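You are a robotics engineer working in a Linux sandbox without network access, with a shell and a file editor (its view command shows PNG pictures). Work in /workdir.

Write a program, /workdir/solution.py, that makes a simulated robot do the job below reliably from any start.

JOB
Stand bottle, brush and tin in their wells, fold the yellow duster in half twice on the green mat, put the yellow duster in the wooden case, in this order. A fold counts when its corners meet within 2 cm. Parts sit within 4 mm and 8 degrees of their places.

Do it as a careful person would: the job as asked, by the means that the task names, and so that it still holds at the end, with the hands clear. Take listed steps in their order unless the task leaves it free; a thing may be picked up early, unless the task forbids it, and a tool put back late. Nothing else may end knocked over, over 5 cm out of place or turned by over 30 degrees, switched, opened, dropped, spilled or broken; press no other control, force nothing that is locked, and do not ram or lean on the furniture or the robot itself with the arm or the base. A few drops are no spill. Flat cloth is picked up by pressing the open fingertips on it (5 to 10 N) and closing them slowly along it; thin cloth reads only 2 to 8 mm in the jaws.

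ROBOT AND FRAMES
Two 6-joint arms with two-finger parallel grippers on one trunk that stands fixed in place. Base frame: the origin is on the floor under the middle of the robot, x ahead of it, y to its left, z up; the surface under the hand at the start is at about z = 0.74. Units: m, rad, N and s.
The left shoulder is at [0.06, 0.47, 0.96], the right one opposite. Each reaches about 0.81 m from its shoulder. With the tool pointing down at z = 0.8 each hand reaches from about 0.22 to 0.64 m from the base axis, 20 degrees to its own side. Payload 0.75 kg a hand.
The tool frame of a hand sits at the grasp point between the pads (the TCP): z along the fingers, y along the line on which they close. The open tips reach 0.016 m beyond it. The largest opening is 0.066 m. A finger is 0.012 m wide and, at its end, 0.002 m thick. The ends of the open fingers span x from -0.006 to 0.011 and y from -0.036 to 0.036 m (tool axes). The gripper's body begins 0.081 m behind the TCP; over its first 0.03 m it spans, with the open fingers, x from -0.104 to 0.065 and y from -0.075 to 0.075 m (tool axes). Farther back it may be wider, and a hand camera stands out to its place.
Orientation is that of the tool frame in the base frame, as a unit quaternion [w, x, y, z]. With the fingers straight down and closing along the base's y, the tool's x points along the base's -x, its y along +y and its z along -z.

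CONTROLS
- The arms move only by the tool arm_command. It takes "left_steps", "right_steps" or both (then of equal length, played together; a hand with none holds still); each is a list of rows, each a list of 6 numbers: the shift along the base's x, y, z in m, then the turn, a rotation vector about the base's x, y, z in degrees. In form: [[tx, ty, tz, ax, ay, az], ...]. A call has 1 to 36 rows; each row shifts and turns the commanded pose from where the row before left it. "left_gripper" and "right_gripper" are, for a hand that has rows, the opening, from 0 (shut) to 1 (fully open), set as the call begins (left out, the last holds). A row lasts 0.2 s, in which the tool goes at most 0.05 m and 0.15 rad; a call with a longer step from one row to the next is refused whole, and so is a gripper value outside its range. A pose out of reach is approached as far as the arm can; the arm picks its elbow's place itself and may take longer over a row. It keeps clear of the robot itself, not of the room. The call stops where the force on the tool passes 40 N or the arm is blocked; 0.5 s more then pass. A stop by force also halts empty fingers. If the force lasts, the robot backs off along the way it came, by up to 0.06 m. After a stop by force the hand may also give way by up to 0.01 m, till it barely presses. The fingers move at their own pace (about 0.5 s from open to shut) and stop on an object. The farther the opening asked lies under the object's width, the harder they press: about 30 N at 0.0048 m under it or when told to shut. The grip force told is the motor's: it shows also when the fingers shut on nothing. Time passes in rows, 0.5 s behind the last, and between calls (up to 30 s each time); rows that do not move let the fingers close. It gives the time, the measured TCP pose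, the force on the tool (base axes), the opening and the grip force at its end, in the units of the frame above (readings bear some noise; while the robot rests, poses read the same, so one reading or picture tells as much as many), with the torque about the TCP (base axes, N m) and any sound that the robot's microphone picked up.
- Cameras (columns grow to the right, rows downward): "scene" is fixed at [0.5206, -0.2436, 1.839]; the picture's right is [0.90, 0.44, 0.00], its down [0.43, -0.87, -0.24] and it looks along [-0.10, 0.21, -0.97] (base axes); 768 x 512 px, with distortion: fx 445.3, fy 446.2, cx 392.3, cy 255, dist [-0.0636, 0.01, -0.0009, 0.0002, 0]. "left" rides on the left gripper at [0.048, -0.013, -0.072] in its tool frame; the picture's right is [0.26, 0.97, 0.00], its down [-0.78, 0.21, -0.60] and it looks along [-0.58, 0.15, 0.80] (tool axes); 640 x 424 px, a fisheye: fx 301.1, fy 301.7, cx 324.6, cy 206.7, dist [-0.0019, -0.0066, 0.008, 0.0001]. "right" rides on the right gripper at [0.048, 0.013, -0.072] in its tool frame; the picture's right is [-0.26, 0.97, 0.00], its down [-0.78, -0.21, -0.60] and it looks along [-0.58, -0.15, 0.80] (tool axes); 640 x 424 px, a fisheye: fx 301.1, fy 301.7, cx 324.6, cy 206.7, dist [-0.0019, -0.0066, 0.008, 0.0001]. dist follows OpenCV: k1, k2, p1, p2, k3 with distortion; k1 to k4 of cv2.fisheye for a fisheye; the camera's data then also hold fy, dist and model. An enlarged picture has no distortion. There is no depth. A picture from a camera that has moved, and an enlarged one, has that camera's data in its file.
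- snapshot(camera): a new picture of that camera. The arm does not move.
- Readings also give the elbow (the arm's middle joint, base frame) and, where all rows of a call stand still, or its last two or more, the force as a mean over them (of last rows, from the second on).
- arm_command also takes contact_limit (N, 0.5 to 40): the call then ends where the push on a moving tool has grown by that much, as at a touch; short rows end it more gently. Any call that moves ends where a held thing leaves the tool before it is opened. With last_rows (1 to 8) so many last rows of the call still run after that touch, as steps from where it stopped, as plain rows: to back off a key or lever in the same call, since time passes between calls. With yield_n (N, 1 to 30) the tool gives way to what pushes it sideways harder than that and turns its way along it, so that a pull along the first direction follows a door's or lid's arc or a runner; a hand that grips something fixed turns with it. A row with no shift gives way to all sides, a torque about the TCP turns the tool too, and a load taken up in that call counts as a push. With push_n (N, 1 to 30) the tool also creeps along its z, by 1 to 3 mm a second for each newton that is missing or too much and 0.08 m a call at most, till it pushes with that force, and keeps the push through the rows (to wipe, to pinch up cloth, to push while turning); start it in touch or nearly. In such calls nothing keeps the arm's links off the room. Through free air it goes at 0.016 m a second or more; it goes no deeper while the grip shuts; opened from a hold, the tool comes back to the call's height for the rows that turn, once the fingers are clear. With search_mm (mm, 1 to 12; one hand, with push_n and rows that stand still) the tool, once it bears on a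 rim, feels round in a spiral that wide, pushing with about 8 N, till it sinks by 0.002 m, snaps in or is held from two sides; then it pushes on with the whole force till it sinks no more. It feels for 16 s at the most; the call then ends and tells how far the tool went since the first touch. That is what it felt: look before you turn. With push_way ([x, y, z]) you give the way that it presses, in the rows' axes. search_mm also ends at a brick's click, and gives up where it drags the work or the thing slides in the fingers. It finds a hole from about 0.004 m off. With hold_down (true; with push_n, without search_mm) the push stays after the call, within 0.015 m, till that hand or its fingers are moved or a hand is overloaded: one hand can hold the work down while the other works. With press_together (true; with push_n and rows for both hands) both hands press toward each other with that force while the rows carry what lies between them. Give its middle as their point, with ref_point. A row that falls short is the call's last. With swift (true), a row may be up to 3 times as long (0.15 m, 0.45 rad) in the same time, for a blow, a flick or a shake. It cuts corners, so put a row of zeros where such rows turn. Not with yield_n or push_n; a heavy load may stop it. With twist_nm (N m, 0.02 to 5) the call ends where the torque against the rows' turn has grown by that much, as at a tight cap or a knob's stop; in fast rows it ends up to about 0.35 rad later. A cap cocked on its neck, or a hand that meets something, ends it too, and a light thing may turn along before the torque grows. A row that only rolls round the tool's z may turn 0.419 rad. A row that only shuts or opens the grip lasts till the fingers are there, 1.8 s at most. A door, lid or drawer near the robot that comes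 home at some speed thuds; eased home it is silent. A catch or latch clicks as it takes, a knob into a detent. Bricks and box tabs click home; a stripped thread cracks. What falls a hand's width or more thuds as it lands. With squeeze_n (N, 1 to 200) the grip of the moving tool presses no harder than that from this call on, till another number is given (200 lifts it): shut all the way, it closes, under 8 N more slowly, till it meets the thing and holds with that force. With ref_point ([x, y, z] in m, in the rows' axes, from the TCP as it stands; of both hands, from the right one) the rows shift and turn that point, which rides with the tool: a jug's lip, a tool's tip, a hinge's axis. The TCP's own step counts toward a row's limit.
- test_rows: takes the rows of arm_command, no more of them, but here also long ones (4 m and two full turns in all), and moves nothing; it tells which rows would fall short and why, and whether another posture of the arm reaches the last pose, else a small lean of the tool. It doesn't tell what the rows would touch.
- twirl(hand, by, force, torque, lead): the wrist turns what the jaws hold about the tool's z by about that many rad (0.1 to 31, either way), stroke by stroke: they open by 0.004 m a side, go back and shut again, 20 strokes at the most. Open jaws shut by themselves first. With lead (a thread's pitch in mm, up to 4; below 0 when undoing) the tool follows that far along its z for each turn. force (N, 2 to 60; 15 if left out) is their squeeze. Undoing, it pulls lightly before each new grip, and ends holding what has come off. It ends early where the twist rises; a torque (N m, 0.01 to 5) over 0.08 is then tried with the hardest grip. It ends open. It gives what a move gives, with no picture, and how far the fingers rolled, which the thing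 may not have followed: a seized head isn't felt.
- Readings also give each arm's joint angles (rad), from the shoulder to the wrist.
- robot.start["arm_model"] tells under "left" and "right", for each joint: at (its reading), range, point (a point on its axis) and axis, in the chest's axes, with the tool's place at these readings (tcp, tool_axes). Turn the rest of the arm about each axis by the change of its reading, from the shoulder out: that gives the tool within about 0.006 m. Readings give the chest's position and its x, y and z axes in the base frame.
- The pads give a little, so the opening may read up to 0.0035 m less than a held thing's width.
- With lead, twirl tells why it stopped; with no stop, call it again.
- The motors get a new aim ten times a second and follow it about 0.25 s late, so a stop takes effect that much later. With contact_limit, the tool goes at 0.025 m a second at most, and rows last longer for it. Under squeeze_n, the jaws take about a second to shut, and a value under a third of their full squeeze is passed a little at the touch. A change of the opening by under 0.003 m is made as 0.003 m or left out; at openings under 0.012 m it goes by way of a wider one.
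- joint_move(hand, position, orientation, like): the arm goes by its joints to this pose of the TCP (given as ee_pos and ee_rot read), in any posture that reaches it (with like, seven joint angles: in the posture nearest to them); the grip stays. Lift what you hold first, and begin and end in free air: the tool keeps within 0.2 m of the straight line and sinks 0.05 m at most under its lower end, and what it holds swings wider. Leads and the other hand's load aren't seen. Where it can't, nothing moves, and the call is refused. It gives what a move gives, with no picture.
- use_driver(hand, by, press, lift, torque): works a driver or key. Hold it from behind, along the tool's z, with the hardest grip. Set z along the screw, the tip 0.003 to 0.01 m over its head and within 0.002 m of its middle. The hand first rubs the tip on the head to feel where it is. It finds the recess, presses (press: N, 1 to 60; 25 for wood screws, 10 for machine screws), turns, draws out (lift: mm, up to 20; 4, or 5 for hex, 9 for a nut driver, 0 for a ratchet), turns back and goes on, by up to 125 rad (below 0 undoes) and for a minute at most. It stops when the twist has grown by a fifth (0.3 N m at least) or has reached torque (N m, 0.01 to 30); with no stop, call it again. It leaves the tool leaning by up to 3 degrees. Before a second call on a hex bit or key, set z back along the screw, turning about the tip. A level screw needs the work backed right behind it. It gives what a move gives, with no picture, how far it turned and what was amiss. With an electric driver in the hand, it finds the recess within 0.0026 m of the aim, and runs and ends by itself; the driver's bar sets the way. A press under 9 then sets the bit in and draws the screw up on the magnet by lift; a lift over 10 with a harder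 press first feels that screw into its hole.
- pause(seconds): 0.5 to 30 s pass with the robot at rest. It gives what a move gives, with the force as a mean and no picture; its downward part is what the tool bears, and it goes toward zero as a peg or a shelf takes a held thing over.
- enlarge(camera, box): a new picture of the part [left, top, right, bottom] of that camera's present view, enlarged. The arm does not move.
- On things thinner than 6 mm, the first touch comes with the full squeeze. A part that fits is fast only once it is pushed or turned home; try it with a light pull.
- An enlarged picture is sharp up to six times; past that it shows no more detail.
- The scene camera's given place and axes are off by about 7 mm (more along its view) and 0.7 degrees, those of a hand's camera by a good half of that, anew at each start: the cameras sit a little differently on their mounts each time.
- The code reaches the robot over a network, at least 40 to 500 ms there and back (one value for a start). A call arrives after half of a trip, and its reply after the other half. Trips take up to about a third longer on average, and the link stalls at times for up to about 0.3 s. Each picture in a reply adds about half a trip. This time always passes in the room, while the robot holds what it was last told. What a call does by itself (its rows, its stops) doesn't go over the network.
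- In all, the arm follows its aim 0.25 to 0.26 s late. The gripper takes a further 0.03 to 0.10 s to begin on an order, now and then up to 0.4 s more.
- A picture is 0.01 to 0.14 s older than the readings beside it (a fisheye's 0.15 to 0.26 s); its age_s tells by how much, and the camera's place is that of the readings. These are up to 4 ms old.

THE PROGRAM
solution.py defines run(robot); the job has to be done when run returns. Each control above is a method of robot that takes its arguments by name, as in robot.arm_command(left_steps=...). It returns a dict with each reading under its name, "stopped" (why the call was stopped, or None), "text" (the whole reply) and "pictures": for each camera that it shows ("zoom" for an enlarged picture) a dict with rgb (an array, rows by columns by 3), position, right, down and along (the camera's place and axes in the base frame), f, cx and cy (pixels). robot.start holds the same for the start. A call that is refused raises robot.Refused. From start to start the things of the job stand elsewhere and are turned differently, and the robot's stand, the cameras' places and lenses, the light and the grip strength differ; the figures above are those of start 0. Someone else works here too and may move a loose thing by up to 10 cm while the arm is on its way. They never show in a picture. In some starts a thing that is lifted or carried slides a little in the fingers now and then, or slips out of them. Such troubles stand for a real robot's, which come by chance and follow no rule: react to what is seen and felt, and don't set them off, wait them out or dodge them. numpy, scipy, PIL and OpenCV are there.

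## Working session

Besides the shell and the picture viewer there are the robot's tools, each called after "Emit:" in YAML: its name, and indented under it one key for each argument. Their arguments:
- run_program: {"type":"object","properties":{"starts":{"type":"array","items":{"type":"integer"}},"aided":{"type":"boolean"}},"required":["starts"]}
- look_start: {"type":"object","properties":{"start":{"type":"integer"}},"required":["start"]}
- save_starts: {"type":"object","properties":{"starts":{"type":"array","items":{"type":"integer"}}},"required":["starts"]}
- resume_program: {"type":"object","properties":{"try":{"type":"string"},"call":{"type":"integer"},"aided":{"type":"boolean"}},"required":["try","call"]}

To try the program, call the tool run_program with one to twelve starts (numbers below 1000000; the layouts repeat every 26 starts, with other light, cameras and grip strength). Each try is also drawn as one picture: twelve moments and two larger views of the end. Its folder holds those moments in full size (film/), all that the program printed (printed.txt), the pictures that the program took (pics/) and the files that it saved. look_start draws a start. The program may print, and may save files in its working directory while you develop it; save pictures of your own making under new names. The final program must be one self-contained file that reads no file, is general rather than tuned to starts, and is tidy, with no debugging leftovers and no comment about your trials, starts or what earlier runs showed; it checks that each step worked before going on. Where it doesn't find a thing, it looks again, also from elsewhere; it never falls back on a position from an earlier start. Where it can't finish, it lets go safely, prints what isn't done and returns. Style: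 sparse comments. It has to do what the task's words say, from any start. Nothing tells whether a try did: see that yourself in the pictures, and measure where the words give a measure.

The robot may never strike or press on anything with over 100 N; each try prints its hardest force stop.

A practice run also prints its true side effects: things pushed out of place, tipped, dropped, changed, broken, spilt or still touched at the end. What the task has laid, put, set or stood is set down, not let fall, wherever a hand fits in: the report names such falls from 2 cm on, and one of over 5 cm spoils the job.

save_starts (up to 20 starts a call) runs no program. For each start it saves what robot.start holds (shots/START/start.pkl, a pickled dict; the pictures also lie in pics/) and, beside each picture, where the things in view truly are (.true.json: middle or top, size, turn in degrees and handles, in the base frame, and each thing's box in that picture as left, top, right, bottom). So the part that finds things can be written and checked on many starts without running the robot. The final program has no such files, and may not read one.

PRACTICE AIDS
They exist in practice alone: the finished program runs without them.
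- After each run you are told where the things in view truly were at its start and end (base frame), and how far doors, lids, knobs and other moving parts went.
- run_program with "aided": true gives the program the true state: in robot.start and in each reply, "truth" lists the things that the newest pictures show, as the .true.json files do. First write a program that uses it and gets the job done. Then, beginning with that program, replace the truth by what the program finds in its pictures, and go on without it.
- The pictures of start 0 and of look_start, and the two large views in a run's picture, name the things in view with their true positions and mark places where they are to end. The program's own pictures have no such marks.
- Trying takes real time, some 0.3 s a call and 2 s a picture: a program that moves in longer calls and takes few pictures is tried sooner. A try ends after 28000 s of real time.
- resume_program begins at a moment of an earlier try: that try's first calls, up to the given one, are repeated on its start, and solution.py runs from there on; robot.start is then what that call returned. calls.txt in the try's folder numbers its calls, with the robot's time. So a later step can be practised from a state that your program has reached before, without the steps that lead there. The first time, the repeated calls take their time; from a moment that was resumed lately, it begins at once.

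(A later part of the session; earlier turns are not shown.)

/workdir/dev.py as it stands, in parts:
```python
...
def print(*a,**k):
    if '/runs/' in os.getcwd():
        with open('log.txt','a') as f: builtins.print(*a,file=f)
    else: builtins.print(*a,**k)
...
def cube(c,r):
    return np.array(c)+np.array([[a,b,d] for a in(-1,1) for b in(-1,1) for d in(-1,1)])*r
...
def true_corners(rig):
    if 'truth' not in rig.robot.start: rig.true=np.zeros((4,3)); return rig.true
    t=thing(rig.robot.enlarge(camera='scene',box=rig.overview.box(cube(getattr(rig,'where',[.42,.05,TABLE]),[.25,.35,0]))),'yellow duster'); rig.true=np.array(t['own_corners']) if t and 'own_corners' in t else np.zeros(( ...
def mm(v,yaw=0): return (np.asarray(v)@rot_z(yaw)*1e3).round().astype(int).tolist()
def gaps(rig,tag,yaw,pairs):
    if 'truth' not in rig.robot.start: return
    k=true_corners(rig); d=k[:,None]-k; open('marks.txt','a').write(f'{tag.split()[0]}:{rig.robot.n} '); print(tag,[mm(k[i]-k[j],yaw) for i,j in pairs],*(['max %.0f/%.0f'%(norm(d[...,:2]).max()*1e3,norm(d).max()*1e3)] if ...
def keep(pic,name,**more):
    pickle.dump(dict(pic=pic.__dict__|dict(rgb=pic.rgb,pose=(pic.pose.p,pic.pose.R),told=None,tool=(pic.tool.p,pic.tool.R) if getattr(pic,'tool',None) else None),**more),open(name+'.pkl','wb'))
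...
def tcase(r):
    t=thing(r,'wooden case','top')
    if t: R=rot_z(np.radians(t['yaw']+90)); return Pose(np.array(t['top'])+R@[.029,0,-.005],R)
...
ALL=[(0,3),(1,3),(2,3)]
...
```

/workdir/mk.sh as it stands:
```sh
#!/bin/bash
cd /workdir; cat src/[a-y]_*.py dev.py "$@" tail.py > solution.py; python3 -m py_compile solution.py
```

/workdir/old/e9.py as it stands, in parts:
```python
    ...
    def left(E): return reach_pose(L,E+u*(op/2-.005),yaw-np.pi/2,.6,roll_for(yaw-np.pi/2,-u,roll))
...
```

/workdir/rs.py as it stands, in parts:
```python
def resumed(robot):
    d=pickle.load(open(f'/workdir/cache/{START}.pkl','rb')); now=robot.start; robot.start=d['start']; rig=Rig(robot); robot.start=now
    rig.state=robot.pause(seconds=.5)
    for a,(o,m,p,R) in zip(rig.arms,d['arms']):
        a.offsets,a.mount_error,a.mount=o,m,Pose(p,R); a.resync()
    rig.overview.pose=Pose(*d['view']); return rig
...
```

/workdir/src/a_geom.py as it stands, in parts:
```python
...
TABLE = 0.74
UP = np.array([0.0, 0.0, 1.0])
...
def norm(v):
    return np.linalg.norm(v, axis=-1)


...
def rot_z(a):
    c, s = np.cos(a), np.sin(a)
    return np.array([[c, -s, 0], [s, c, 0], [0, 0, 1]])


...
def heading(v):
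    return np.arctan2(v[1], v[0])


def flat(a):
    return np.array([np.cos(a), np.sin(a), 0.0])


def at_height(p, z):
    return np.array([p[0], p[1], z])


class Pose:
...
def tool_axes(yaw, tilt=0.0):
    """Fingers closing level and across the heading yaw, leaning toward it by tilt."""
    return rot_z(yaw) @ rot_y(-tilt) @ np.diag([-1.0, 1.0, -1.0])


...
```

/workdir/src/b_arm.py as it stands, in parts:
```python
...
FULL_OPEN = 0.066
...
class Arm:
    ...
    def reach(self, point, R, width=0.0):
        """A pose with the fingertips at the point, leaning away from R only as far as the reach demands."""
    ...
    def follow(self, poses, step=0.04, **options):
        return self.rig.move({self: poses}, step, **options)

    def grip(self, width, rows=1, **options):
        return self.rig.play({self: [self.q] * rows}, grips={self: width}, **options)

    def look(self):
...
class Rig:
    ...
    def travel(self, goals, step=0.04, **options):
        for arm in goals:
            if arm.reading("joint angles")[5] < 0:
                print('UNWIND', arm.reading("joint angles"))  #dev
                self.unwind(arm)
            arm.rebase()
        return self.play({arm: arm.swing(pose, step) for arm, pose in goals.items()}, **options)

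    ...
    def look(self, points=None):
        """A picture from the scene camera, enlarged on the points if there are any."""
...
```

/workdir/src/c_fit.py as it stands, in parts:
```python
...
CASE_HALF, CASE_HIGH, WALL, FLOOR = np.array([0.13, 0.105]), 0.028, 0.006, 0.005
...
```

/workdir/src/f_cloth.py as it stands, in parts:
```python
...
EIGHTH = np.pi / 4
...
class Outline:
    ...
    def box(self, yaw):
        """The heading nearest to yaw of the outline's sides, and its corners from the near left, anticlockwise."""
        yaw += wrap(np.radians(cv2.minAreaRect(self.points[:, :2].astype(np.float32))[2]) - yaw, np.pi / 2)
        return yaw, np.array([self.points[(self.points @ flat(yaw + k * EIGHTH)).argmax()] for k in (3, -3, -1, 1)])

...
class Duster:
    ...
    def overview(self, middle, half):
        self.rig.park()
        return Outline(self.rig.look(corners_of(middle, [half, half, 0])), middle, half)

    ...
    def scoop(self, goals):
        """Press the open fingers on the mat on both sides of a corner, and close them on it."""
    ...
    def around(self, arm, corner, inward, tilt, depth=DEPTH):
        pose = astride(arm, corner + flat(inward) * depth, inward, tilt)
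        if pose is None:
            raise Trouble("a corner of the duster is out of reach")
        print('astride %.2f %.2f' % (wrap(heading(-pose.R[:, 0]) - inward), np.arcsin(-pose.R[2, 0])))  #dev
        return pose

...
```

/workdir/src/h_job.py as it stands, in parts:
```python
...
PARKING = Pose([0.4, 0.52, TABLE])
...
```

View /workdir/runs/127_start49/film.png

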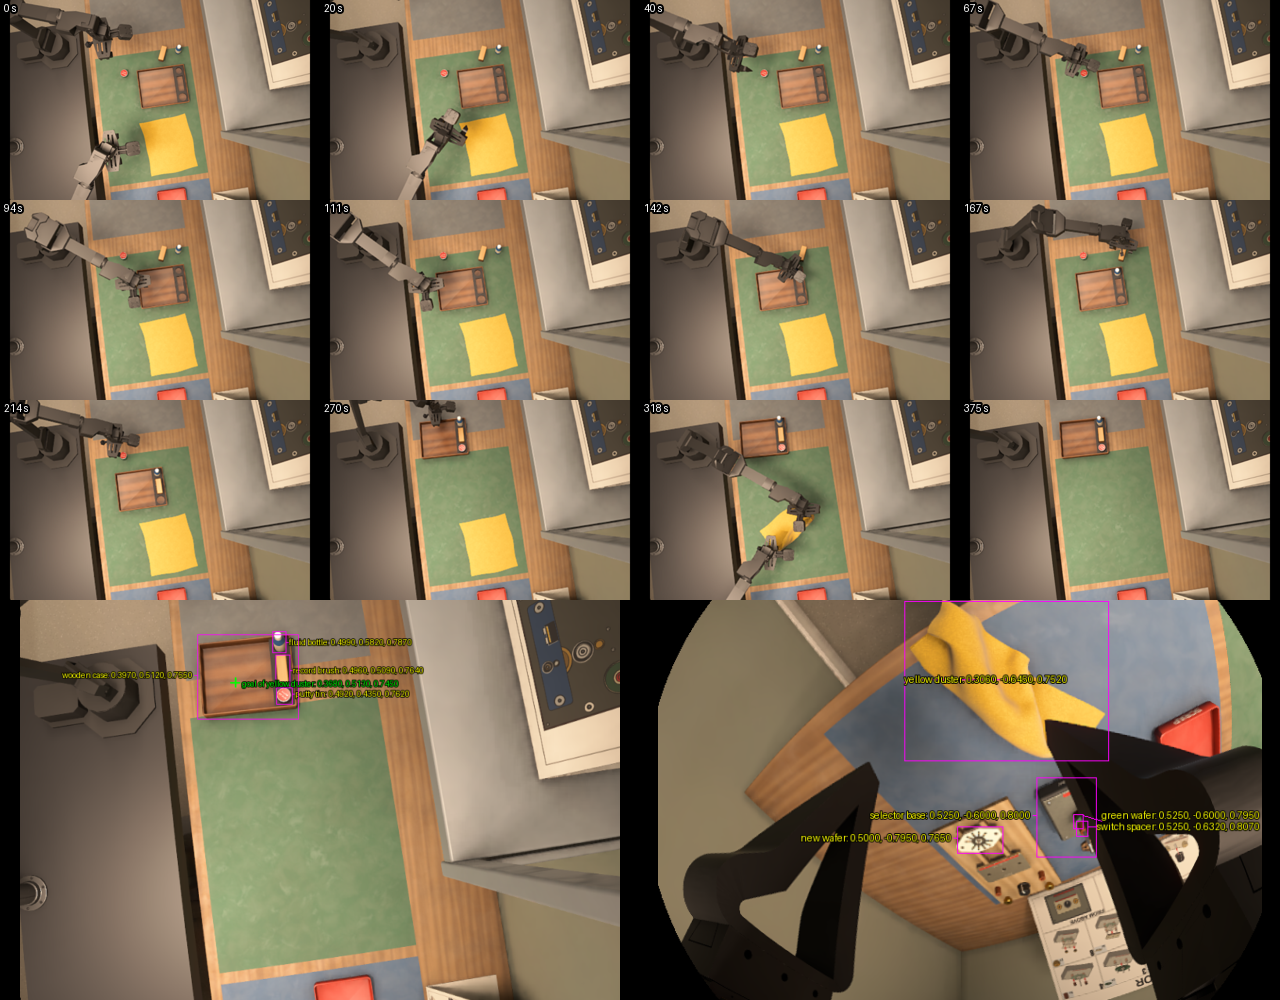

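```bash
cd /workdir; cat mp.py; cat sp.py; cat base.py; tail -30 runs/127_start49/calls.txt | cut -c1-200
```

```text
import sys,glob; exec(open('base.py').read())
cols,w=int(sys.argv[1]),int(sys.argv[2]); ims=[]
for r in sys.argv[3].split(','):
  for dd in sorted(glob.glob(f'runs/{r}_start*'),key=lambda d:int(d.split('start')[1])):
    for n in sys.argv[4].split(','):
        f=sorted(glob.glob(f'{dd}/{n}.pkl'))
        if f: p,d=fetch(f[-1]); im=((p.rgb/255.)**.8*255).astype(np.uint8)
        else: im=np.zeros((424,640,3),np.uint8)
        cv2.putText(im,dd[5:].replace('_start','/')+' '+n,(5,24),0,.9,(255,255,255),2); ims.append(im)
sheet(ims,cols,w)
import sys,glob; exec(open('base.py').read())
run,cols,w=sys.argv[1],int(sys.argv[2]),int(sys.argv[3]); ims=[]
for a in sys.argv[4:]:
    s,n=a.split(':'); f=sorted(glob.glob(f'runs/{run}_start{s}/{n}.pkl'))
    if not f: continue
    p,d=fetch(f[-1]); im=((p.rgb/255.)**.8*255).astype(np.uint8); cv2.putText(im,s+os.path.basename(f[-1])[:-4],(5,20),0,.7,(255,255,255),2); ims.append(im)
sheet(ims,cols,w)
for _f in sorted(__import__('glob').glob('src/[a-y]_*.py'))+['dev.py']: exec(open('/workdir/'+_f).read())
np.set_printoptions(linewidth=200,suppress=True,precision=4)
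def draw(pic,shape,pose,hidden=None,im=None,k=1):
    if im is None: im=cv2.resize(pic.rgb,None,fx=k,fy=k,interpolation=cv2.INTER_CUBIC)
    pts,uv,n,step=seen_edges(pic,shape,pose,hidden)
    if len(uv)==0: return im
    off=match_edges(cv2.GaussianBlur(pic.rgb.astype(np.float32),(0,0),.7),uv,n,step,2.5)
    for p,o in zip(uv,off): cv2.circle(im,tuple(np.round(((p+.5)*k-.5)*8).astype(int)),9,(0,255,255) if abs(o)<1 else (255,0,255),-1,cv2.LINE_AA,3)
    return im
def sheet(ims,cols,w,out='v/a.png'):
    ims=[cv2.resize(i,(w,int(i.shape[0]*w/i.shape[1])),interpolation=cv2.INTER_AREA) for i in ims]; rows=[]
    for i in range(0,len(ims),cols):
        r=ims[i:i+cols]; h=max(x.shape[0] for x in r); R=np.zeros((h,w*cols,3),np.uint8)
        for j,x in enumerate(r): R[:x.shape[0],j*w:(j+1)*w]=x
        rows.append(R)
    cv2.imwrite(out,np.vstack(rows)[...,::-1])
import glob
class A: pass
def replay(f):
    p,d=fetch(f); b=Bench.__new__(Bench); b.parts=all_parts(); b.n=0; b.case=Pose(*d['case']); b.arm=A(); b.arm.look=lambda:p
    part=next(x for x in b.parts if x.name in os.path.basename(f))
    for x in b.parts[:b.parts.index(part)]: x.seated=True
    global keep; keep=lambda *a,**k:0
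    c,h,seat=b.over_well(part,b.case,Pose(*d['hand'])); filled=[x.name for x in b.parts if x.seated]
    im=draw(p,lambda e:case_shape(e,filled),c or b.case,p.hidden); im=draw(p,part.shapes[0],part.pose,None,im=im); im[p.hidden>0]=im[p.hidden>0]*.8
    return b.info,im
def see(f):
    p,d=fetch(f); part=next(x for x in all_parts() if x.name in os.path.basename(f)); near=Pose(*d['near'])
    fit=part.fit(p,near,np.hstack([np.diag(level_spread(.007,.056)),sway(p,near,.003,.006)]))
    return draw(p,part.shapes[0],fit.pose,p.hidden)
185 322.1 s snapshot
186 322.6 s snapshot
187 325.0 s arm_command
188 326.5 s arm_command
189 327.7 s arm_command
190 328.9 s arm_command
191 330.8 s arm_command
192 333.2 s arm_command
193 333.5 s enlarge
194 339.9 s arm_command
195 340.3 s enlarge
196 342.1 s arm_command
197 343.7 s arm_command
198 344.7 s arm_command
199 345.1 s snapshot
200 349.1 s arm_command
201 349.4 s snapshot
202 352.0 s arm_command
203 352.3 s snapshot
204 355.3 s arm_command
205 355.6 s snapshot
206 358.2 s arm_command
207 358.6 s snapshot
208 362.5 s arm_command
209 362.9 s snapshot
210 365.2 s arm_command
211 365.4 s snapshot
212 367.4 s arm_command
213 369.0 s arm_command
214 375.0 s arm_command
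```

```bash
cd /workdir; python3 sp.py 127 4 400 49:belowr 49:belowl 14:belowr 7:belowr 25:mat 25:case0 14:mat 14:case0 30:mat 30:case0 13:mat 13:case0 7:mat 7:case0 8:mat 8:case0
```

```text
(no output)
```

View /workdir/v/a.png

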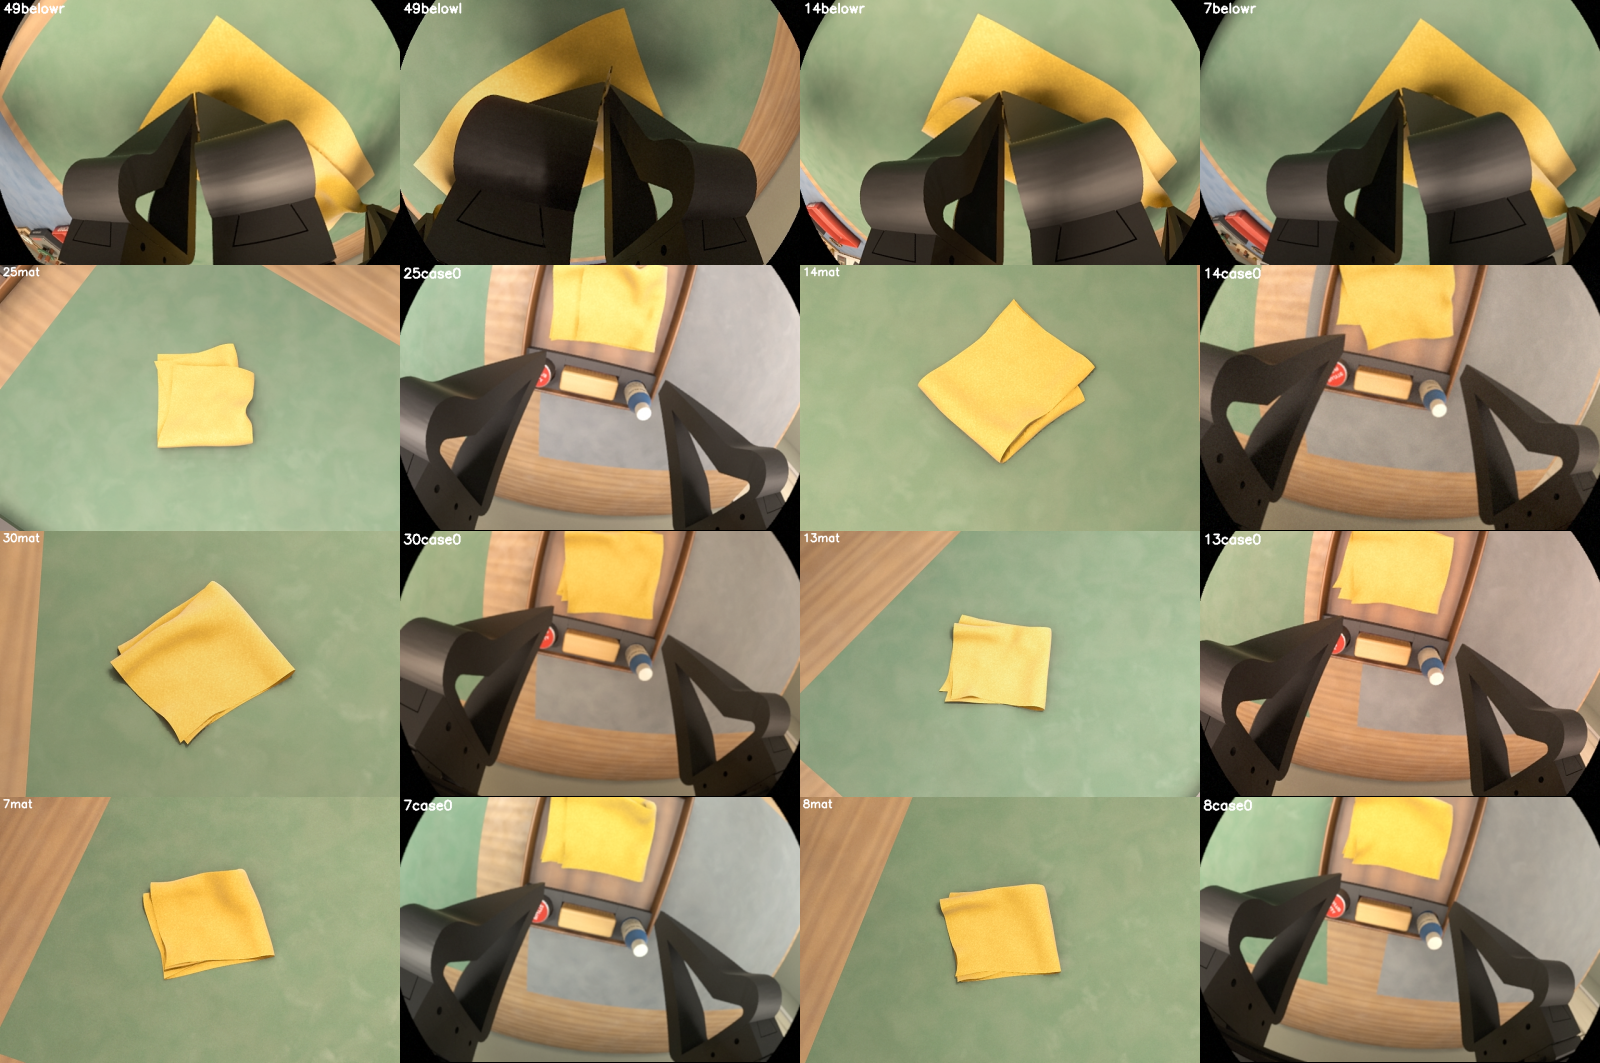

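```bash
cd /workdir; ls *.py *.md *.txt 2>/dev/null | tr '\n' ' '; echo; for r in $(seq 84 127); do d=$(ls -d runs/$(printf %03d $r)_start* 2>/dev/null | head -1); [ -z "$d" ] && continue; n=$(ls -d runs/$(printf %03d $r)_start* | wc -l); echo "$r n=$n $(grep -A1 -E 'def (take_stack|take_tips|take_all|take_corner|stow)' $d/solution.py | grep '"""' | cut -c12-110 | tr '\n' ' ') :: $(cat runs/$(printf %03d $r)_start*/log.txt runs/$(printf %03d $r)_start*/printed.txt 2>/dev/null| grep -E '^CASE' | grep -oE 'max [0-9]+' | cut -c5- | tr '\n' ' ')"; done
```

```text
base.py crop.py cz.py dev.py e27.py e28.py e29.py e30.py e31.py e32.py e33.py e34.py e35.py e36.py e37.py e38.py e39.py e40.py e41.py e42.py e43.py e43b.py e44.py e45.py e46.py e47.py e48.py ed.py f2.py film.py kin.py lg.py lib0.py lint.py mont.py mp.py p1.py p2.py p3.py pin.py q1.py r1.py r2.py rg.py rs.py show.py solution.py sp.py t1.py t10.py t11.py t12.py t13.py t14.py t15.py t16.py t17.py t18.py t19.py t2.py t20.py t21.py t22.py t23.py t24.py t3.py t4.py t5.py t6.py t7.py t8.py t9.py tail.py 
84 n=1 Pinch the middle of the folded edge and draw the duster over the wall into the case."""  :: 
85 n=1 Pinch the middle of the folded edge and draw the duster over the wall into the case."""  :: 
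86 n=1 Pinch the middle of the folded edge and draw the duster over the wall into the case."""  :: 
87 n=1 Pinch the middle of the folded edge and draw the duster over the wall into the case."""  :: 
88 n=1 Pinch the middle of the folded edge and draw the duster over the wall into the case."""  :: 
89 n=1 Pinch the middle of the folded edge and draw the duster over the wall into the case."""  :: 32 
90 n=1 Pinch the middle of the folded edge and draw the duster over the wall into the case."""  :: 17 
91 n=12 Pinch the folded side and draw the duster over the wall into the case."""  :: 42 47 32 51 40 48 23 36 39 35 21 40 
92 n=1 Pinch the open side and draw the duster over the wall into the case."""  :: 18 
93 n=10 Pinch the open side and draw the duster over the wall into the case."""  :: 230 229 15 220 190 14 189 217 213 154 
94 n=1 Pinch the open side and draw the duster over the wall into the case."""  :: 
95 n=1 Pinch the open side and draw the duster over the wall into the case."""  :: 
96 n=1 Pinch the open side and draw the duster over the wall into the case."""  :: 
97 n=1 Pinch the open side and draw the duster over the wall into the case."""  :: 
98 n=1 Pinch the open side and draw the duster over the wall into the case."""  :: 
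99 n=1 Pinch the open side and draw the duster over the wall into the case."""  :: 
100 n=1 Pinch the open side and draw the duster over the wall into the case."""  :: 
101 n=1 Pinch the open side and draw the duster over the wall into the case."""  :: 
102 n=1 Pinch the open side and draw the duster over the wall into the case."""  :: 
103 n=1 Pinch the open side and draw the duster over the wall into the case."""  :: 
104 n=1 Pinch the open side and draw the duster over the wall into the case."""  :: 
105 n=1 Pinch the open side and draw the duster over the wall into the case."""  :: 
106 n=1 Pinch the open side and draw the duster over the wall into the case."""  :: 
107 n=1 Pinch the open side and draw the duster over the wall into the case."""  :: 
108 n=1 Pinch the open side and draw the duster over the wall into the case."""  :: 
109 n=1 Pinch the open side and draw the duster over the wall into the case."""  :: 
110 n=1 Pinch the open side and draw the duster over the wall into the case."""  :: 
111 n=1 Pinch the open side and draw the duster over the wall into the case."""  :: 
112 n=1 Pinch the open side and draw the duster over the wall into the case."""  :: 
113 n=2 Pinch the open side and draw the duster over the wall into the case."""  :: 
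114 n=1 Pinch the open side and draw the duster over the wall into the case."""  :: 
115 n=1 Pinch the open side and draw the duster over the wall into the case."""  :: 
116 n=1 Pinch the open side and draw the duster over the wall into the case."""  :: 
117 n=1 Pinch the open side and draw the duster over the wall into the case."""  :: 
118 n=1 Pinch the open side and draw the duster over the wall into the case."""  :: 
119 n=1 Pinch the open side and draw the duster over the wall into the case."""  :: 
120 n=1 Pinch the open side and draw the duster over the wall into the case."""  :: 
121 n=1 Pinch the open side and draw the duster over the wall into the case."""  :: 
122 n=12 Lift all four layers at the open side. Returns where they are held.""" Draw the folded duster by its open side over the wall into the case."""  :: 194 215 208 29 193 213 205 209 20 179 223 60 
123 n=12 Pinch the middle of the folded edge and lay the duster into the case."""  :: 51 18 16 29 37 38 28 179 147 13 18 27 
124 n=4 The inner fingertip stays on the layers while the outer one sweeps their folded edge up against it. Draw the duster by its folded edge over the wall into the case."""  :: 
125 n=4 The inner fingertip stays on the layers while the outer one sweeps their folded edge up against it. Draw the duster by its folded edge over the wall into the case."""  :: 24 12 30 
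126 n=12 The inner fingertip stays on the layers while the outer one sweeps their folded edge up against it. Draw the duster by its folded edge over the wall into the case."""  :: 
127 n=12 The inner fingertip stays on the layers while the outer one sweeps their folded edge up against it. Draw the duster by its folded edge over the wall into the case."""  :: 20 39 69 20 55 37 16 16 10 36 22 
```

```bash
cd /workdir; cat tail.py; for r in 92 95 97 100 103 106 109 112 115 118 121; do d=$(ls -d runs/$(printf %03d $r)_start* | head -1); echo "=== $d"; awk '/^def cloth_ready/{f=1} f' $d/solution.py | sed -n '5,40p' | grep -E '^def |^    def |"""|#' | cut -c1-140 | head -6; cat $d/log.txt $d/printed.txt 2>/dev/null | grep -E 'max' | cut -c1-110 | tail -3; done
```

```text
_run=run
class Counting:
    def __init__(s,r): s.__dict__.update(r=r,n=0)
    def __setattr__(s,k,v): setattr(s.r,k,v)
    def __getattr__(s,k):
        f=getattr(s.r,k)
        if k in ('start','Refused'): return f
        def g(*a,**kw): s.__dict__['n']+=1; return f(*a,**kw)
        return g
def run(robot):
    import traceback
    try: _run(Counting(robot))
    except Exception as e: print('EXC',repr(e),[(f.name,f.lineno) for f in traceback.extract_tb(e.__traceback__)[-3:]])
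=== runs/092_start29
def resumed(robot):
def aim_at(arm,eye,target,roll=0):
def variant():
def run(robot):
    def __init__(s,r): s.__dict__.update(r=r,n=0)
    def __setattr__(s,k,v): setattr(s.r,k,v)
turned [[7, -3, 15], [24, -10, 10], [16, -6, 16]] max 26/28
in [[8, -3, 15], [22, -1, 10], [10, 2, 17]] max 22/24
CASE [[-1, 10, 1], [16, 5, 9], [7, 6, 11]] max 18/19
=== runs/095_start2
def resumed(robot):
def aim_at(arm,eye,target,roll=0):
def variant():
def pinch(d,edge,v,depth,tilt,press,fwd=0,extra=.0005):
    def clamp(p,w):
def run(robot):
shut 3.0 [[8, -2, 14], [9, -4, 14], [-12, -9, 30]] max 22/34
end [[2, 9, 10], [7, 4, 10], [-7, 6, 14]] max 14/17
=== runs/097_start2
def resumed(robot):
def aim_at(arm,eye,target,roll=0):
def variant():
def pinch(d,edge,v,depth,tilt,press,fwd=0,extra=.0005):
    def clamp(p,w):
def run(robot):
shut 2.1 [[2, 9, 6], [2, 2, 10], [-1, 3, 13]] max 9/13
end [[10, 11, 0], [-27, 103, 4], [-32, 103, 6]] max 108/108
=== runs/100_start2
def resumed(robot):
def aim_at(arm,eye,target,roll=0):
def variant():
def pinch(d,edge,v,depth,tilt,press,fwd=0,extra=.0005):
    def clamp(p,w):
def run(robot):
shut 2.7 [[5, -1, 15], [8, -5, 11], [-2, -5, 14]] max 9/16
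end [[3, 10, 5], [6, 1, 8], [-2, 1, 9]] max 10/11
=== runs/103_start2
def resumed(robot):
def aim_at(arm,eye,target,roll=0):
def variant():
def pinch(d,edge,v,depth,tilt,press,fwd=0,extra=.0005):
    def clamp(p,w):
def run(robot):
shut 2.5 [[5, 8, 7], [10, -6, 13], [1, -5, 16]] max 14/17
end [[5, 11, 5], [8, 2, 8], [-2, 3, 9]] max 12/13
=== runs/106_start2
def resumed(robot):
def aim_at(arm,eye,target,roll=0):
def variant():
def pinch(d,edge,v,depth,tilt,press,fwd=0,extra=.0005):
    def clamp(p,w):
def run(robot):
shut 2.1 [[3, 7, 5], [7, -6, 6], [-4, 3, 17]] max 14/18
end [[7, 11, 3], [12, 9, 4], [-27, 86, 27]] max 91/95
=== runs/109_start2
def resumed(robot):
def aim_at(arm,eye,target,roll=0):
def variant():
def pinch(d,edge,v,depth,tilt,press,fwd=0,extra=.0005):
    def clamp(p,w):
def run(robot):
shut 2.7 [[5, 8, 8], [14, -2, 10], [8, -1, 13]] max 14/17
end [[2, 11, 6], [10, 0, 9], [2, 3, 13]] max 14/14
=== runs/112_start2
def resumed(robot):
def aim_at(arm,eye,target,roll=0):
def variant():
def pinch(d,edge,v,depth,tilt,press,fwd=0,extra=.0005):
    def clamp(p,w):
def run(robot):
shut 2.9 [[6, 2, 14], [11, -5, 16], [5, -5, 20]] max 12/21
end [[3, 11, 6], [7, 4, 8], [1, 3, 10]] max 11/13
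=== runs/115_start2
def resumed(robot):
def aim_at(arm,eye,target,roll=0):
def variant():
def cpose(arm,p,v,w,lean,fwd,turn):
def pinch(d,arm,edge,v,depth,lean,fwd,turn,press=.004,extra=.0005,tag='p'):
def fold2(d,corner,target,aside=.04,depth=.024,lean=.08,fwd=.2,end=-.45,high=.07,short=0.0,hend=.01):
held [[1, 3, 10], [-271, 5, 0], [-273, -6, 0]] max 274/274
e2 [[1, 3, 10], [-271, 5, 0], [-273, -6, 0]] max 274/274
iron [[5, 2, 5], [-271, 8, 0], [-273, -4, 0]] max 278/278
=== runs/118_start2
def resumed(robot):
def aim_at(arm,eye,target,roll=0):
def variant():
def cpose(arm,p,v,w,lean,fwd,turn):
def pinch(d,arm,edge,v,depth,lean,fwd,turn,press=.004,extra=.0005,tag='p'):
def fold2(d,corner,target,aside=.04,depth=.024,lean=.08,fwd=.2,end=-.45,high=.07,short=0.0,hend=.01):
held [[1, 3, 7], [-278, -6, 2], [-289, -6, 0]] max 290/290
e2 [[1, 3, 7], [-278, -6, 2], [-289, -6, 0]] max 290/290
iron [[2, 6, 3], [-277, -6, 2], [-289, -7, 0]] max 291/291
=== runs/121_start2
def resumed(robot):
def aim_at(arm,eye,target,roll=0):
def variant():
def cpose(arm,p,v,w,lean,fwd,turn):
def pinch(d,arm,edge,v,depth,lean,fwd,turn,press=.004,extra=.0005,tag='p'):
def pinch2(d,arm,edge,v,depth,lean,fwd,turn,lean2=0.0,push=.005,press=.004,extra=.0005):
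held [[3, 2, 11], [-57, -16, 20], [-136, 49, 0]] max 147/147
e2 [[4, 3, 9], [-45, -2, 8], [-135, 51, 0]] max 147/147
iron [[2, 7, 7], [-64, -2, 1], [-138, 49, 0]] max 147/147
```

```bash
cd /workdir; for f in e3[6-9].py e4*.py; do echo "== $f $(stat -c %y $f | cut -c12-16) $(wc -l <$f) $(grep -oE '^def \w+' $f | cut -c5- | tr '\n' ' ')"; done; cat e48.py; cat rs.py | head -30; cat runs/126_start2*/log.txt | tail -12
```

```text
== e36.py 09:27 9 run 
== e37.py 11:58 9 run 
== e38.py 10:49 11 run 
== e39.py 11:29 12 run 
== e40.py 11:37 12 run 
== e41.py 11:45 21 run 
== e42.py 12:16 5 run 
== e43.py 13:11 27 pinch run 
== e43b.py 13:09 32 pinch run 
== e44.py 13:26 11 run 
== e45.py 13:50 21 drag run 
== e46.py 14:11 7 run 
== e47.py 14:25 19 fix run 
== e48.py 14:49 15 fix run 
def fix(d,G,s,v):
    rig=d.rig; L=rig.left
    k=true_corners(rig)
    rig.travel({L:L.reach(G+(v-s)*.03+UP*.08,tool_axes(heading(v-s),.1))},grips={L:FULL_OPEN},rest=1); keep(L.look(),'top',true=k,G=G,s=s,v=v)
Duster.fix=fix
def run(robot):
    rig,b=cloth_ready(robot); d=Duster(rig); L,R=rig.arms; b.see_case(); d.V=[2,3,10,22,0,13,5,28,7,29,36,39,48,16,25,8,24,6,14,34].index(START); print('V',d.V%3)
    yaw,k=d.overview(np.array([.5,-.17,TABLE]),.33).box(0)
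    below,yaw=d.first_fold(k,yaw)
    yaw,k=d.overview((below[L]+below[R])/2+flat(yaw)*.06,.22).box(yaw)
    G,s,v=d.second_fold(k[1],k[0]); m=G+(v-s)*.065
    o=d.overview(m,.12); gaps(rig,'MAT',heading(s),ALL); keep(rig.look(cube(m,[.11,.11,0])),'mat',true=rig.true,G=G,s=s,v=v)
    yaw,k=o.box(heading(s)); rig.where=[.45,.3,TABLE]
    s=flat(yaw); e=(k[0]+k[1])/2; e=e-s*(o.edge(e,-s,.02) or 0)
    d.stow(e,s,b.case); rig.park(L); rig.travel({R:Pose([.35,-.1,.9],tool_axes(.5))}); keep(rig.look(cube(b.case.p,[.17,.17,0])),'case')
def resumed(robot):
    d=pickle.load(open(f'/workdir/cache/{START}.pkl','rb')); now=robot.start; robot.start=d['start']; rig=Rig(robot); robot.start=now
    rig.state=robot.pause(seconds=.5)
    for a,(o,m,p,R) in zip(rig.arms,d['arms']):
        a.offsets,a.mount_error,a.mount=o,m,Pose(p,R); a.resync()
    rig.overview.pose=Pose(*d['view']); return rig
def aim_at(arm,eye,target,roll=0):
    along=unit(target-eye); best=None
    for r in np.linspace(-np.pi,np.pi,25):
        right=unit(np.cross(along,UP)); R=np.array([right,np.cross(along,right),along]).T@rot_z(r)
        P=Pose(eye,R)@arm.camera.inv(); sc=min(slack(inverse(arm.side,P)),.2)-.05*abs(r)+min(0,(P@hand_points(.066))[:,2].min()-TABLE-.03)*20
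        if best is None or sc>best[0]: best=sc,P
    return best[1]
def variant():
    f='/workdir/counter'; n=int(open(f).read()); open(f,'w').write(str(n+1)); return n
survey 5
survey 5
case 0 0.86 638 [0, 0] 0.3
EXC AttributeError("'NoneType' object has no attribute 'p'") [('job', 2086), ('locate', 1710), ('keep', 2166)]
survey 5
survey 5
case 0 0.97 841 [0, 0] 1.0
EXC AttributeError("'NoneType' object has no attribute 'p'") [('job', 2086), ('locate', 1710), ('keep', 2166)]
```

```bash
cd /workdir; grep -nE '^[A-Z_, ]+ =' src/a_geom.py src/c_fit.py src/d_survey.py src/e_parts.py src/g_wells.py | cut -c1-220; sed -n '/^class Bench/,$p' src/g_wells.py | sed -n 1,175p
```

```text
src/a_geom.py:8:TABLE = 0.74
src/a_geom.py:9:UP = np.array([0.0, 0.0, 1.0])
src/a_geom.py:10:SHOULDER = {"left": np.array([0.06, 0.47, 0.96]), "right": np.array([0.06, -0.47, 0.96])}
src/a_geom.py:11:UPPER_ARM, ELBOW_KINK = np.hypot(0.3, 0.06), np.arctan2(0.06, 0.3)
src/a_geom.py:12:FOREARM, HAND = 0.3, 0.1997
src/a_geom.py:105:    R = rot_z(q[0])
src/a_geom.py:107:    R = R @ rot_y(q[1] + q[2])
src/a_geom.py:109:    R = R @ rot_z(q[3]) @ rot_y(q[4]) @ rot_z(q[5])
src/a_geom.py:119:    M = (rot_z(waist) @ rot_y(lift + bend)).T @ pose.R
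src/c_fit.py:134:CASE_HALF, CASE_HIGH, WALL, FLOOR = np.array([0.13, 0.105]), 0.028, 0.006, 0.005
src/c_fit.py:135:INSERT_X, INSERT_TOP = 0.0672, 0.019
src/c_fit.py:136:WELL_X = 0.097
src/c_fit.py:137:WELL_Y = {"bottle": 0.0735, "brush": 0.0019, "tin": -0.0716}
src/c_fit.py:138:PLAY = 0.0013
src/c_fit.py:139:BOTTLE_R, TIN_R = 0.016, 0.02
src/c_fit.py:140:BRUSH_HALF = np.array([0.04, 0.015])
src/c_fit.py:142:WOOD_ON_MAT = np.array([3.0, 0, 0])
src/c_fit.py:143:FOAM_ON_WOOD = np.array([-3.0, -2.5, -0.8])
src/c_fit.py:144:LIGHTER = np.array([0, 0, 4.0])
src/c_fit.py:170:RIM = rectangle(CASE_HALF - WALL / 2, CASE_HIGH - WALL / 2, 0.003, 0.008)
src/c_fit.py:171:FOOT = rectangle(CASE_HALF - WALL / 2, WALL / 2, 0.004, 0.008)
src/c_fit.py:172:INSERT_HALF = np.array([(CASE_HALF[0] - WALL - INSERT_X) / 2, CASE_HALF[1] - WALL])
src/c_fit.py:173:INSERT = rectangle(INSERT_HALF, INSERT_TOP, 0.002)
src/c_fit.py:174:WELL_RIMS = {"bottle": ring(BOTTLE_R + PLAY, INSERT_TOP, 56), "tin": ring(TIN_R + PLAY, INSERT_TOP, 64),
src/c_fit.py:223:BLUE, RED = np.array([-1.0, -1.0, 0]), np.array([1.6, -0.4, 0])
src/c_fit.py:224:PALE_WOOD, ANY_STEP = np.array([0, 1.0, 0.4]), np.array([2.0, 2.0, 1.2])
src/c_fit.py:225:LABEL, SHOULDER_Z, NECK_R, CAP_R, CAP_Z = (0.0175, 0.0535), 0.057, 0.0085, 0.0096, (0.0695, 0.084)
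src/c_fit.py:226:LID_R, BRUSH_ROUND, PAD = 0.018, 0.003, 0.01
src/d_survey.py:78:    SPREAD = np.r_[([0.015, 0.008, 0.008, 0.04, 0.02, 0.03] + [0.003] * 3 + [0.005] * 3) * 2,
src/e_parts.py:11:HAND_BODY = np.vstack([lattice([-0.04, -0.075, -0.15], [0.04, 0.075, -0.081], 0.026),
src/e_parts.py:14:FINGER = np.array([[x, y, z] for z in np.r_[16:-20:-5, -28:-65:-12]
src/e_parts.py:38:FURNITURE = [Solid(Pose(), [0.18, 0.8], 0.86), Solid(Pose(), [2, 2], TABLE - 0.006)]
src/e_parts.py:59:YAWS = np.arange(24) * np.pi / 12
src/e_parts.py:60:ON_SIDE, ON_END = rot([np.pi / 2, 0, 0]), rot_y(np.pi / 2)
src/e_parts.py:142:        R = near.R if self.round and not fallen(near) else rot_z(heading(fit.pose.R @ near.R[0])) @ near.R
src/g_wells.py:5:AREA = np.array([[0.17, -0.3, TABLE], [0.82, 0.66, TABLE]])
src/g_wells.py:6:CASE_BOX = corners_of([0, 0, CASE_HIGH / 2], np.r_[CASE_HALF, CASE_HIGH / 2])
src/g_wells.py:7:INSERT_BOX = corners_of([WELL_X, 0, INSERT_TOP], [CASE_HALF[0] - WELL_X, CASE_HALF[1], 0])
src/g_wells.py:8:HIGH, HOVER = TABLE + 0.165, INSERT_TOP - FLOOR + 0.006
src/g_wells.py:245:            R = rot(np.cross(UP, way) * tilt) @ seat.R
class Bench:
    """Where the case and the parts are, and how the left hand moves them."""

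    def __init__(self, rig, case):
        self.rig, self.arm, self.case, self.parts = rig, rig.left, case, all_parts()
        self.cloth, self.opening = None, 0.0
        self.n = 0  #dev

    def solids(self, but=None):
        return case_solids(self.case) + [p.solid for p in self.parts if p is not but and p.pose is not None]

    def set_case(self, pose):
        self.case = Pose(at_height(pose.p, TABLE), rot_z(pose.yaw))
        for part in self.parts:
            if part.seated:
                part.pose = self.case @ part.well

    def fit_case(self, pic, guess, spread, held=None):
        filled = [part for part in self.parts if part.seated or part is held]
        for part in filled:
            cover(pic, part.hull(guess @ part.well) if part.seated else part.hull(part.pose))
        return fit_shape(pic, lambda eye: case_shape(eye, [p.name for p in filled if p.seated]), guess, spread, pic.hidden)

    def look_into(self, case):
        self.rig.travel({self.arm: self.arm.reach(case @ [0.02, 0, 0.19], tool_axes(case.yaw, -0.2))},
                        grips={self.arm: FULL_OPEN}, rest=1)
        return self.arm.look()

    def see_case(self, guess=None):
        """Find the case again: from above, or with the hand's camera."""
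        rig, guess = self.rig, guess or self.case
        for attempt in range(4):
            if attempt % 2:
                pic = self.look_into(guess)
            else:
                guess = find_case(rig) if attempt else guess
                rig.park()
                pic = rig.look(guess @ corners_of([0, 0, 0.015], [0.17, 0.145, 0.015]))
            fit = self.fit_case(pic, guess, np.hstack([np.diag(level_spread(0.012, 0.1)),
                                                       sway(pic, guess, 0.002, 0.004) * (attempt % 2)]))
            print('case', attempt, '%.2f' % fit.share, fit.count, mm(fit.pose.p - guess.p)[:2], '%.1f' % np.degrees(fit.pose.yaw))  #dev
            if fit.share > 0.45 and fit.count > 80:
                return self.set_case(fit.pose)
        raise Trouble("the case is not in sight")

    def floor(self, point):
        return TABLE + FLOOR * (Solid(self.case, CASE_HALF, 1).distance(point) <= 0)

    def locate(self, parts, upset=False, near=None):
        """Find loose parts. Those that may be upset are sought lying, too, and inside the case."""
        rig = self.rig
        for part in parts:
            part.pose = None
        for i, pic in enumerate(rig.lookouts(self.arm, near)):
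            low, high = (np.maximum(pic.tool.p - 0.2, AREA[0]), np.minimum(pic.tool.p + 0.25, AREA[1])) if pic.tool else AREA
            closer = lambda point: pic if pic.tool else rig.look(corners_of(point + UP * 0.04, 0.08 if upset else 0.06))
            keep(pic, f'locate{i}')  #dev
            cover(pic, self.case @ (INSERT_BOX if upset else CASE_BOX))
            for part in sorted(self.parts, key=lambda part: part.pose is None):
                if part.pose is None:
                    part.pose = part.find(pic, low, high, closer, self.floor, upset)
                    (i or upset or not part.pose) and print('found', part.name, i, part.pose and mm(part.pose.p)[:2])  #dev
                if part.pose is not None:
                    cover(pic, part.hull(part.pose))
            if all(part.pose is not None for part in parts):
                return
        missing = [part for part in parts if part.pose is None]
        if upset:
            raise Trouble("not found: " + ", ".join(part.name for part in missing))
        self.locate(missing, True)

    def ease(self, poses, width, solids):
        """Over 1 where the poses are well in reach and leave the hand room."""
        free = min(slack(inverse(self.arm.side, pose)) for pose in poses)
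        return free - 1 if free < 0 else min(free / 0.15, room(poses, hand_points(width), solids) / 0.008, 1.5)

    def plan(self, part, goals):
        """One grasp that suits both the part's place and one of the goals."""
        solids, plans = self.solids(part), []
        places = [part.pose] if fallen(part.pose) else part.alike(part.pose)
        rolls = [0] if len(places) > 2 else [0, -0.18, 0.18, -0.36, 0.36]

        def worth(pose, way, width):
            ease = self.ease([pose + way * d for d in (0, 0.02, 0.05)], width, solids)
            return ease - 0.08 * abs(inverse(self.arm.side, pose)[5])

        for tilt, hand in part.grasps():
            width = part.span(hand)
            start = max(((worth(pose, -pose.R[:, 2], width + 0.02) - 2 * abs(roll), place, roll) for place in places
                         for roll in rolls for pose in [rolled(place @ hand, roll)]), key=lambda option: option[0])
            end = max(((worth(goal @ hand, UP, width + 0.002), goal) for goal in goals), key=lambda option: option[0])
            low, high = sorted([start[0], end[0]])
            plans.append((low + 0.3 * high - 0.8 * abs(tilt), Plan(low, *start[1:], end[1], hand)))
        return max(plans, key=lambda plan: plan[0])[1]

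    def sight(self, part, near, shift):
        """The resting part as the hand's camera sees it, or None."""
        pic = self.arm.look()
        fit, pose = part.spot(pic, near, shift, 8 * shift)
        self.n += 1; keep(pic, f'{part.name}{self.n:02d}_see', near=(near.p, near.R))  #dev
        (fit.share < .5 or norm(fit.pose.p - near.p) > .007) and print('see %.2f' % fit.share, mm(fit.pose.p - near.p, near.yaw))  #dev
        return pose if fit.share > 0.42 and fit.count >= 20 else None

    def take(self, part, plan):
        """Pick the part up. Returns the hand's pose on it, or None."""
        rig, arm, (_, place, roll, _, hand) = self.rig, self.arm, plan
        width = part.span(hand)
        grasp = lambda: rolled(place @ hand, roll)
        back, opening = -grasp().R[:, 2], min(width + (0.018 if roll else 0.024), FULL_OPEN)
        clear = np.max((place @ part.points - grasp().p) @ back) + 0.029
        above = back * min(0.15, (HIGH - grasp().p[2]) / back[2])
        print(part.name, '%.1f/%.0f' % (plan.ease, np.degrees(np.arccos(back[2]))), roll or '', 'fallen' * int(fallen(place)))  #dev
        rig.travel({arm: Pose(at_height(grasp().p + above, HIGH), grasp().R)}, grips={arm: FULL_OPEN})
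        arm.follow([grasp() + above], rest=1)
        rig.settle({arm: grasp() + above}, 0.015)
        seen = self.sight(part, place, 0.007)
        if seen is not None and norm(seen.p - place.p) < 0.025:
            place = Pose(at_height(seen.p, place.p[2]), seen.R)
            arm.follow([grasp() + back * (clear + 0.01)], 0.025, rest=1)
            seen = self.sight(part, place, 0.003)
        if seen is not None and norm(seen.p - place.p) < 0.015 and norm(arm.pose.p - arm.aim.p) < 0.015:
            place = seen
            arm.follow([grasp() + back * clear, grasp()], 0.012, grips={arm: opening}, rest=1)
            place = self.sight(part, place, 0.001) or place
            rig.settle({arm: grasp()}, 0.003, 1)
            arm.grip(0, 5)
            print('shut %.1f' % (arm.width * 1e3), mm(arm.pose.p - grasp().p, place.yaw))  #dev
            if -0.005 < arm.width - width < 0.002:
                self.opening, shift = arm.width, place.inv() @ arm.pose.p - hand.p
                return hand + (shift - hand.R[:, 1] * (shift @ hand.R[:, 1]))
            arm.grip(opening, 3)
            arm.q = arm.joints
            arm.follow([arm.aim + back * clear], 0.015, free=False)
        self.rise()
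        return None

    def glide(self, poses, step, **options):
        """Straight lines for the hand, which turns the way its joints allow."""
        arm, path = self.arm, []
        arm.rebase()
        start, q = arm.aim.p, arm.q
        for pose in poses:
            goal = inverse(arm.side, pose)
            n = int(max(norm(pose.p - start) / step, np.abs(goal - q).max() / 0.13)) + 1
            path += [inverse(arm.side, Pose(start + (pose.p - start) * t, forward(arm.side, q + (goal - q) * t).R))
                     for t in np.linspace(0, 1, n + 1)[1:]]
            start, q = pose.p, goal
        return self.rig.play({arm: path}, **options)

    def check_hold(self, part):
        if self.arm.width < self.opening - 0.005:
            raise Slipped(f"the {part.name} slipped out of the hand")

    def carry(self, part, to, hand, least):
        """Bring the part over its goal on the lowest way that has room."""
        arm, start, end, solids = self.arm, self.arm.pose, to @ hand, self.solids(part)
        points = np.vstack([hand_points(self.opening), hand.inv() @ part.points])
        a, b = (inverse(arm.side, pose) for pose in (start, end))
        turned = forward(arm.side, (a + b) / 2).R
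        ways = []
        for height in np.arange(least, 0.125, 0.02):
            z = max(start.p[2], end.p[2]) + height
            for aside in (0, 0.06, -0.06, 0.11, -0.11):
                via = (start.p + end.p) / 2 + np.cross(UP, unit(end.p - start.p)) * aside
                way = [Pose(at_height(p, z), R) for p, R in ((start.p, start.R), (via, turned), (end.p, end.R))]
                if slack(inverse(arm.side, way[1])) > 0.02 or not aside:
                    gap = room([p.toward(q, t) for p, q in zip(way, way[1:]) for t in np.linspace(0.1, 0.9, 9)], points, solids)
                    ways.append((min(gap, 0.013) - 0.05 * height - 0.005 * abs(aside), way))
        way = max(ways, key=lambda option: option[0])[1]
        self.rig.lift([arm], way[0].p[2] - start.p[2], holding=True)
        self.check_hold(part)
        self.glide(way[1:], 0.025, holding=True, rest=1)
        print('carried', mm(way[0].p - start.p)[2], '%.1f' % (arm.width * 1e3))  #dev
        self.check_hold(part)
```

```bash
cd /workdir; ls cache | tr '\n' ' '; for s in 13 14 30 7 25 49; do echo $s $(cat runs/127_start$s/marks.txt); done; sed -n '/^def tool_axes/,/^$/p' src/a_geom.py; grep -n "MAT" -A3 src/f_cloth.py | head; sed -n 225,235p runs/127_start13/calls.txt
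```

```text
0.pkl 10.pkl 112.pkl 13.pkl 138.pkl 14.pkl 16.pkl 18.pkl 2.pkl 22.pkl 24.pkl 25.pkl 28.pkl 29.pkl 3.pkl 34.pkl 36.pkl 39.pkl 48.pkl 5.pkl 6.pkl 60.pkl 65.pkl 7.pkl 8.pkl 86.pkl 13 e1:195 MAT:239 CASE:258 SW:275 END:292
14 e1:199 MAT:244 CASE:264 SW:280 END:298
30 e1:174 MAT:219 CASE:238 SW:255 END:287
7 e1:191 MAT:235 CASE:254 SW:270 END:288
25 e1:205 MAT:250 CASE:269 SW:285
49 e1:193
def tool_axes(yaw, tilt=0.0):
    """Fingers closing level and across the heading yaw, leaning toward it by tilt."""
    return rot_z(yaw) @ rot_y(-tilt) @ np.diag([-1.0, 1.0, -1.0])

420:        gaps(rig, 'MAT', yaw, ALL); keep(outline.pic, 'mat', true=getattr(rig, 'true', 0))  #dev
421-        edge = (corners[0] + corners[1]) / 2
422-        return edge - flat(yaw) * (outline.edge(edge, -flat(yaw), 0.02) or 0), flat(yaw)
423-
225 432.0 s arm_command
226 433.6 s arm_command
227 435.3 s arm_command
228 437.1 s arm_command
229 438.6 s arm_command
230 440.4 s arm_command
231 443.9 s arm_command
232 447.1 s arm_command
233 448.9 s arm_command
234 451.3 s arm_command
235 453.0 s arm_command
```

```bash
cd /workdir; mkdir -p old/127; cp src/*.py old/127/; cat > x1.py <<'E'
def tips_line(outline, near, out):
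    offsets = (outline.points - near) @ rot_z(heading(out))
    offsets = offsets[norm(offsets) < 0.07]
    top = offsets[:, 0].max()
    for depth in np.arange(0.026, 0.013, -0.002):
        sides = offsets[offsets[:, 0] > top - depth, 1]
        if np.ptp(sides) < 0.058:
            break
    print('line', mm(np.r_[depth, np.ptp(sides), 0])[:2])
    return near + rot_z(heading(out)) @ [top - depth, (sides.min() + sides.max()) / 2, 0]
def take_tips(d, corner, out, tilt=.3):
    rig, arm, inward = d.rig, d.rig.left, heading(-out)
    rig.travel({arm: arm.reach(corner - out * 0.018, tool_axes(inward, 0.2)) + UP * 0.05}, grips={arm: FULL_OPEN}, rest=1)
    outline = d.outline(arm, corner); keep(d.pic, 'a0')
    point = tips_line(outline, corner, out)
    pose = d.around(arm, point, inward, tilt, 0)
    arm.follow([pose + UP * 0.04])
    d.scoop({arm: pose}); keep(arm.look(), 'a1')
    gaps(rig, 'shut', inward, ALL); print(mm(rig.true - arm.tip, inward))
    arm.follow([pose + UP * 0.012], 0.008, free=False)
    arm.follow([pose + out * 0.01 + UP * 0.035], 0.008, rest=1); keep(arm.look(), 'a2')
    gaps(rig, 'up', inward, ALL)
def stow2(d, case, high=.06, tilt=.3):
    rig, arm = d.rig, d.rig.left
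    end, way = case @ [-0.083, 0.06, FLOOR], flat(case.yaw + 3 * EIGHTH)
    first = end - way * 0.29
    route = [(first + UP * high, way, 0), (end - way * 0.12 + UP * high, way, 0), (end - way * 0.05 + UP * 0.045, way, 0.1), (end + UP * 0.012, way, tilt)]
    poses = [arm.reach(p, tool_axes(heading(-w), t)) for p, w, t in route]
    poses[0] = arm.reach(route[0][0], tool_axes(heading(-way) - 0.4))
    arm.follow(poses[:2], 0.015, holding=True, rest=1); rig.where = [.45, .3, TABLE]
    keep(rig.look(cube([.45, .45, TABLE], [.2, .2, 0])), 'a3')
    arm.follow(poses[2:], 0.015, holding=True, rest=1); gaps(rig, 'laid', case.yaw - np.pi / 2, ALL)
    arm.follow([arm.aim - UP * 0.006], 0.006)
    arm.grip(0.034, 6); keep(arm.look(), 'a4')
    arm.follow([arm.aim + UP * 0.02, arm.aim + UP * 0.07], 0.01); keep(arm.look(), 'a5')
    gaps(rig, 'CASE', case.yaw - np.pi / 2, ALL)
def run(robot):
    rig = resumed(robot); d = Duster(rig); k = true_corners(rig); case = tcase(robot.snapshot(camera='scene'))
    case = Pose(at_height(case.p, TABLE), case.R) if case else PARKING
    o = d.overview(at_height(k.mean(0), TABLE) - [0, .09, 0], .16); yaw, c = o.box(.62)
    gaps(rig, 'MAT', yaw, ALL)
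    take_tips(d, c[3], flat(yaw + EIGHTH)); stow2(d, case)
    rig.travel({rig.left: rig.left.reach(case @ [-.03, 0, 0.19], tool_axes(case.yaw, -0.2))}, grips={rig.left: FULL_OPEN}, rest=1); keep(rig.left.look(), 'a6')
E
./mk.sh rs.py x1.py
```

```text
(no output)
```

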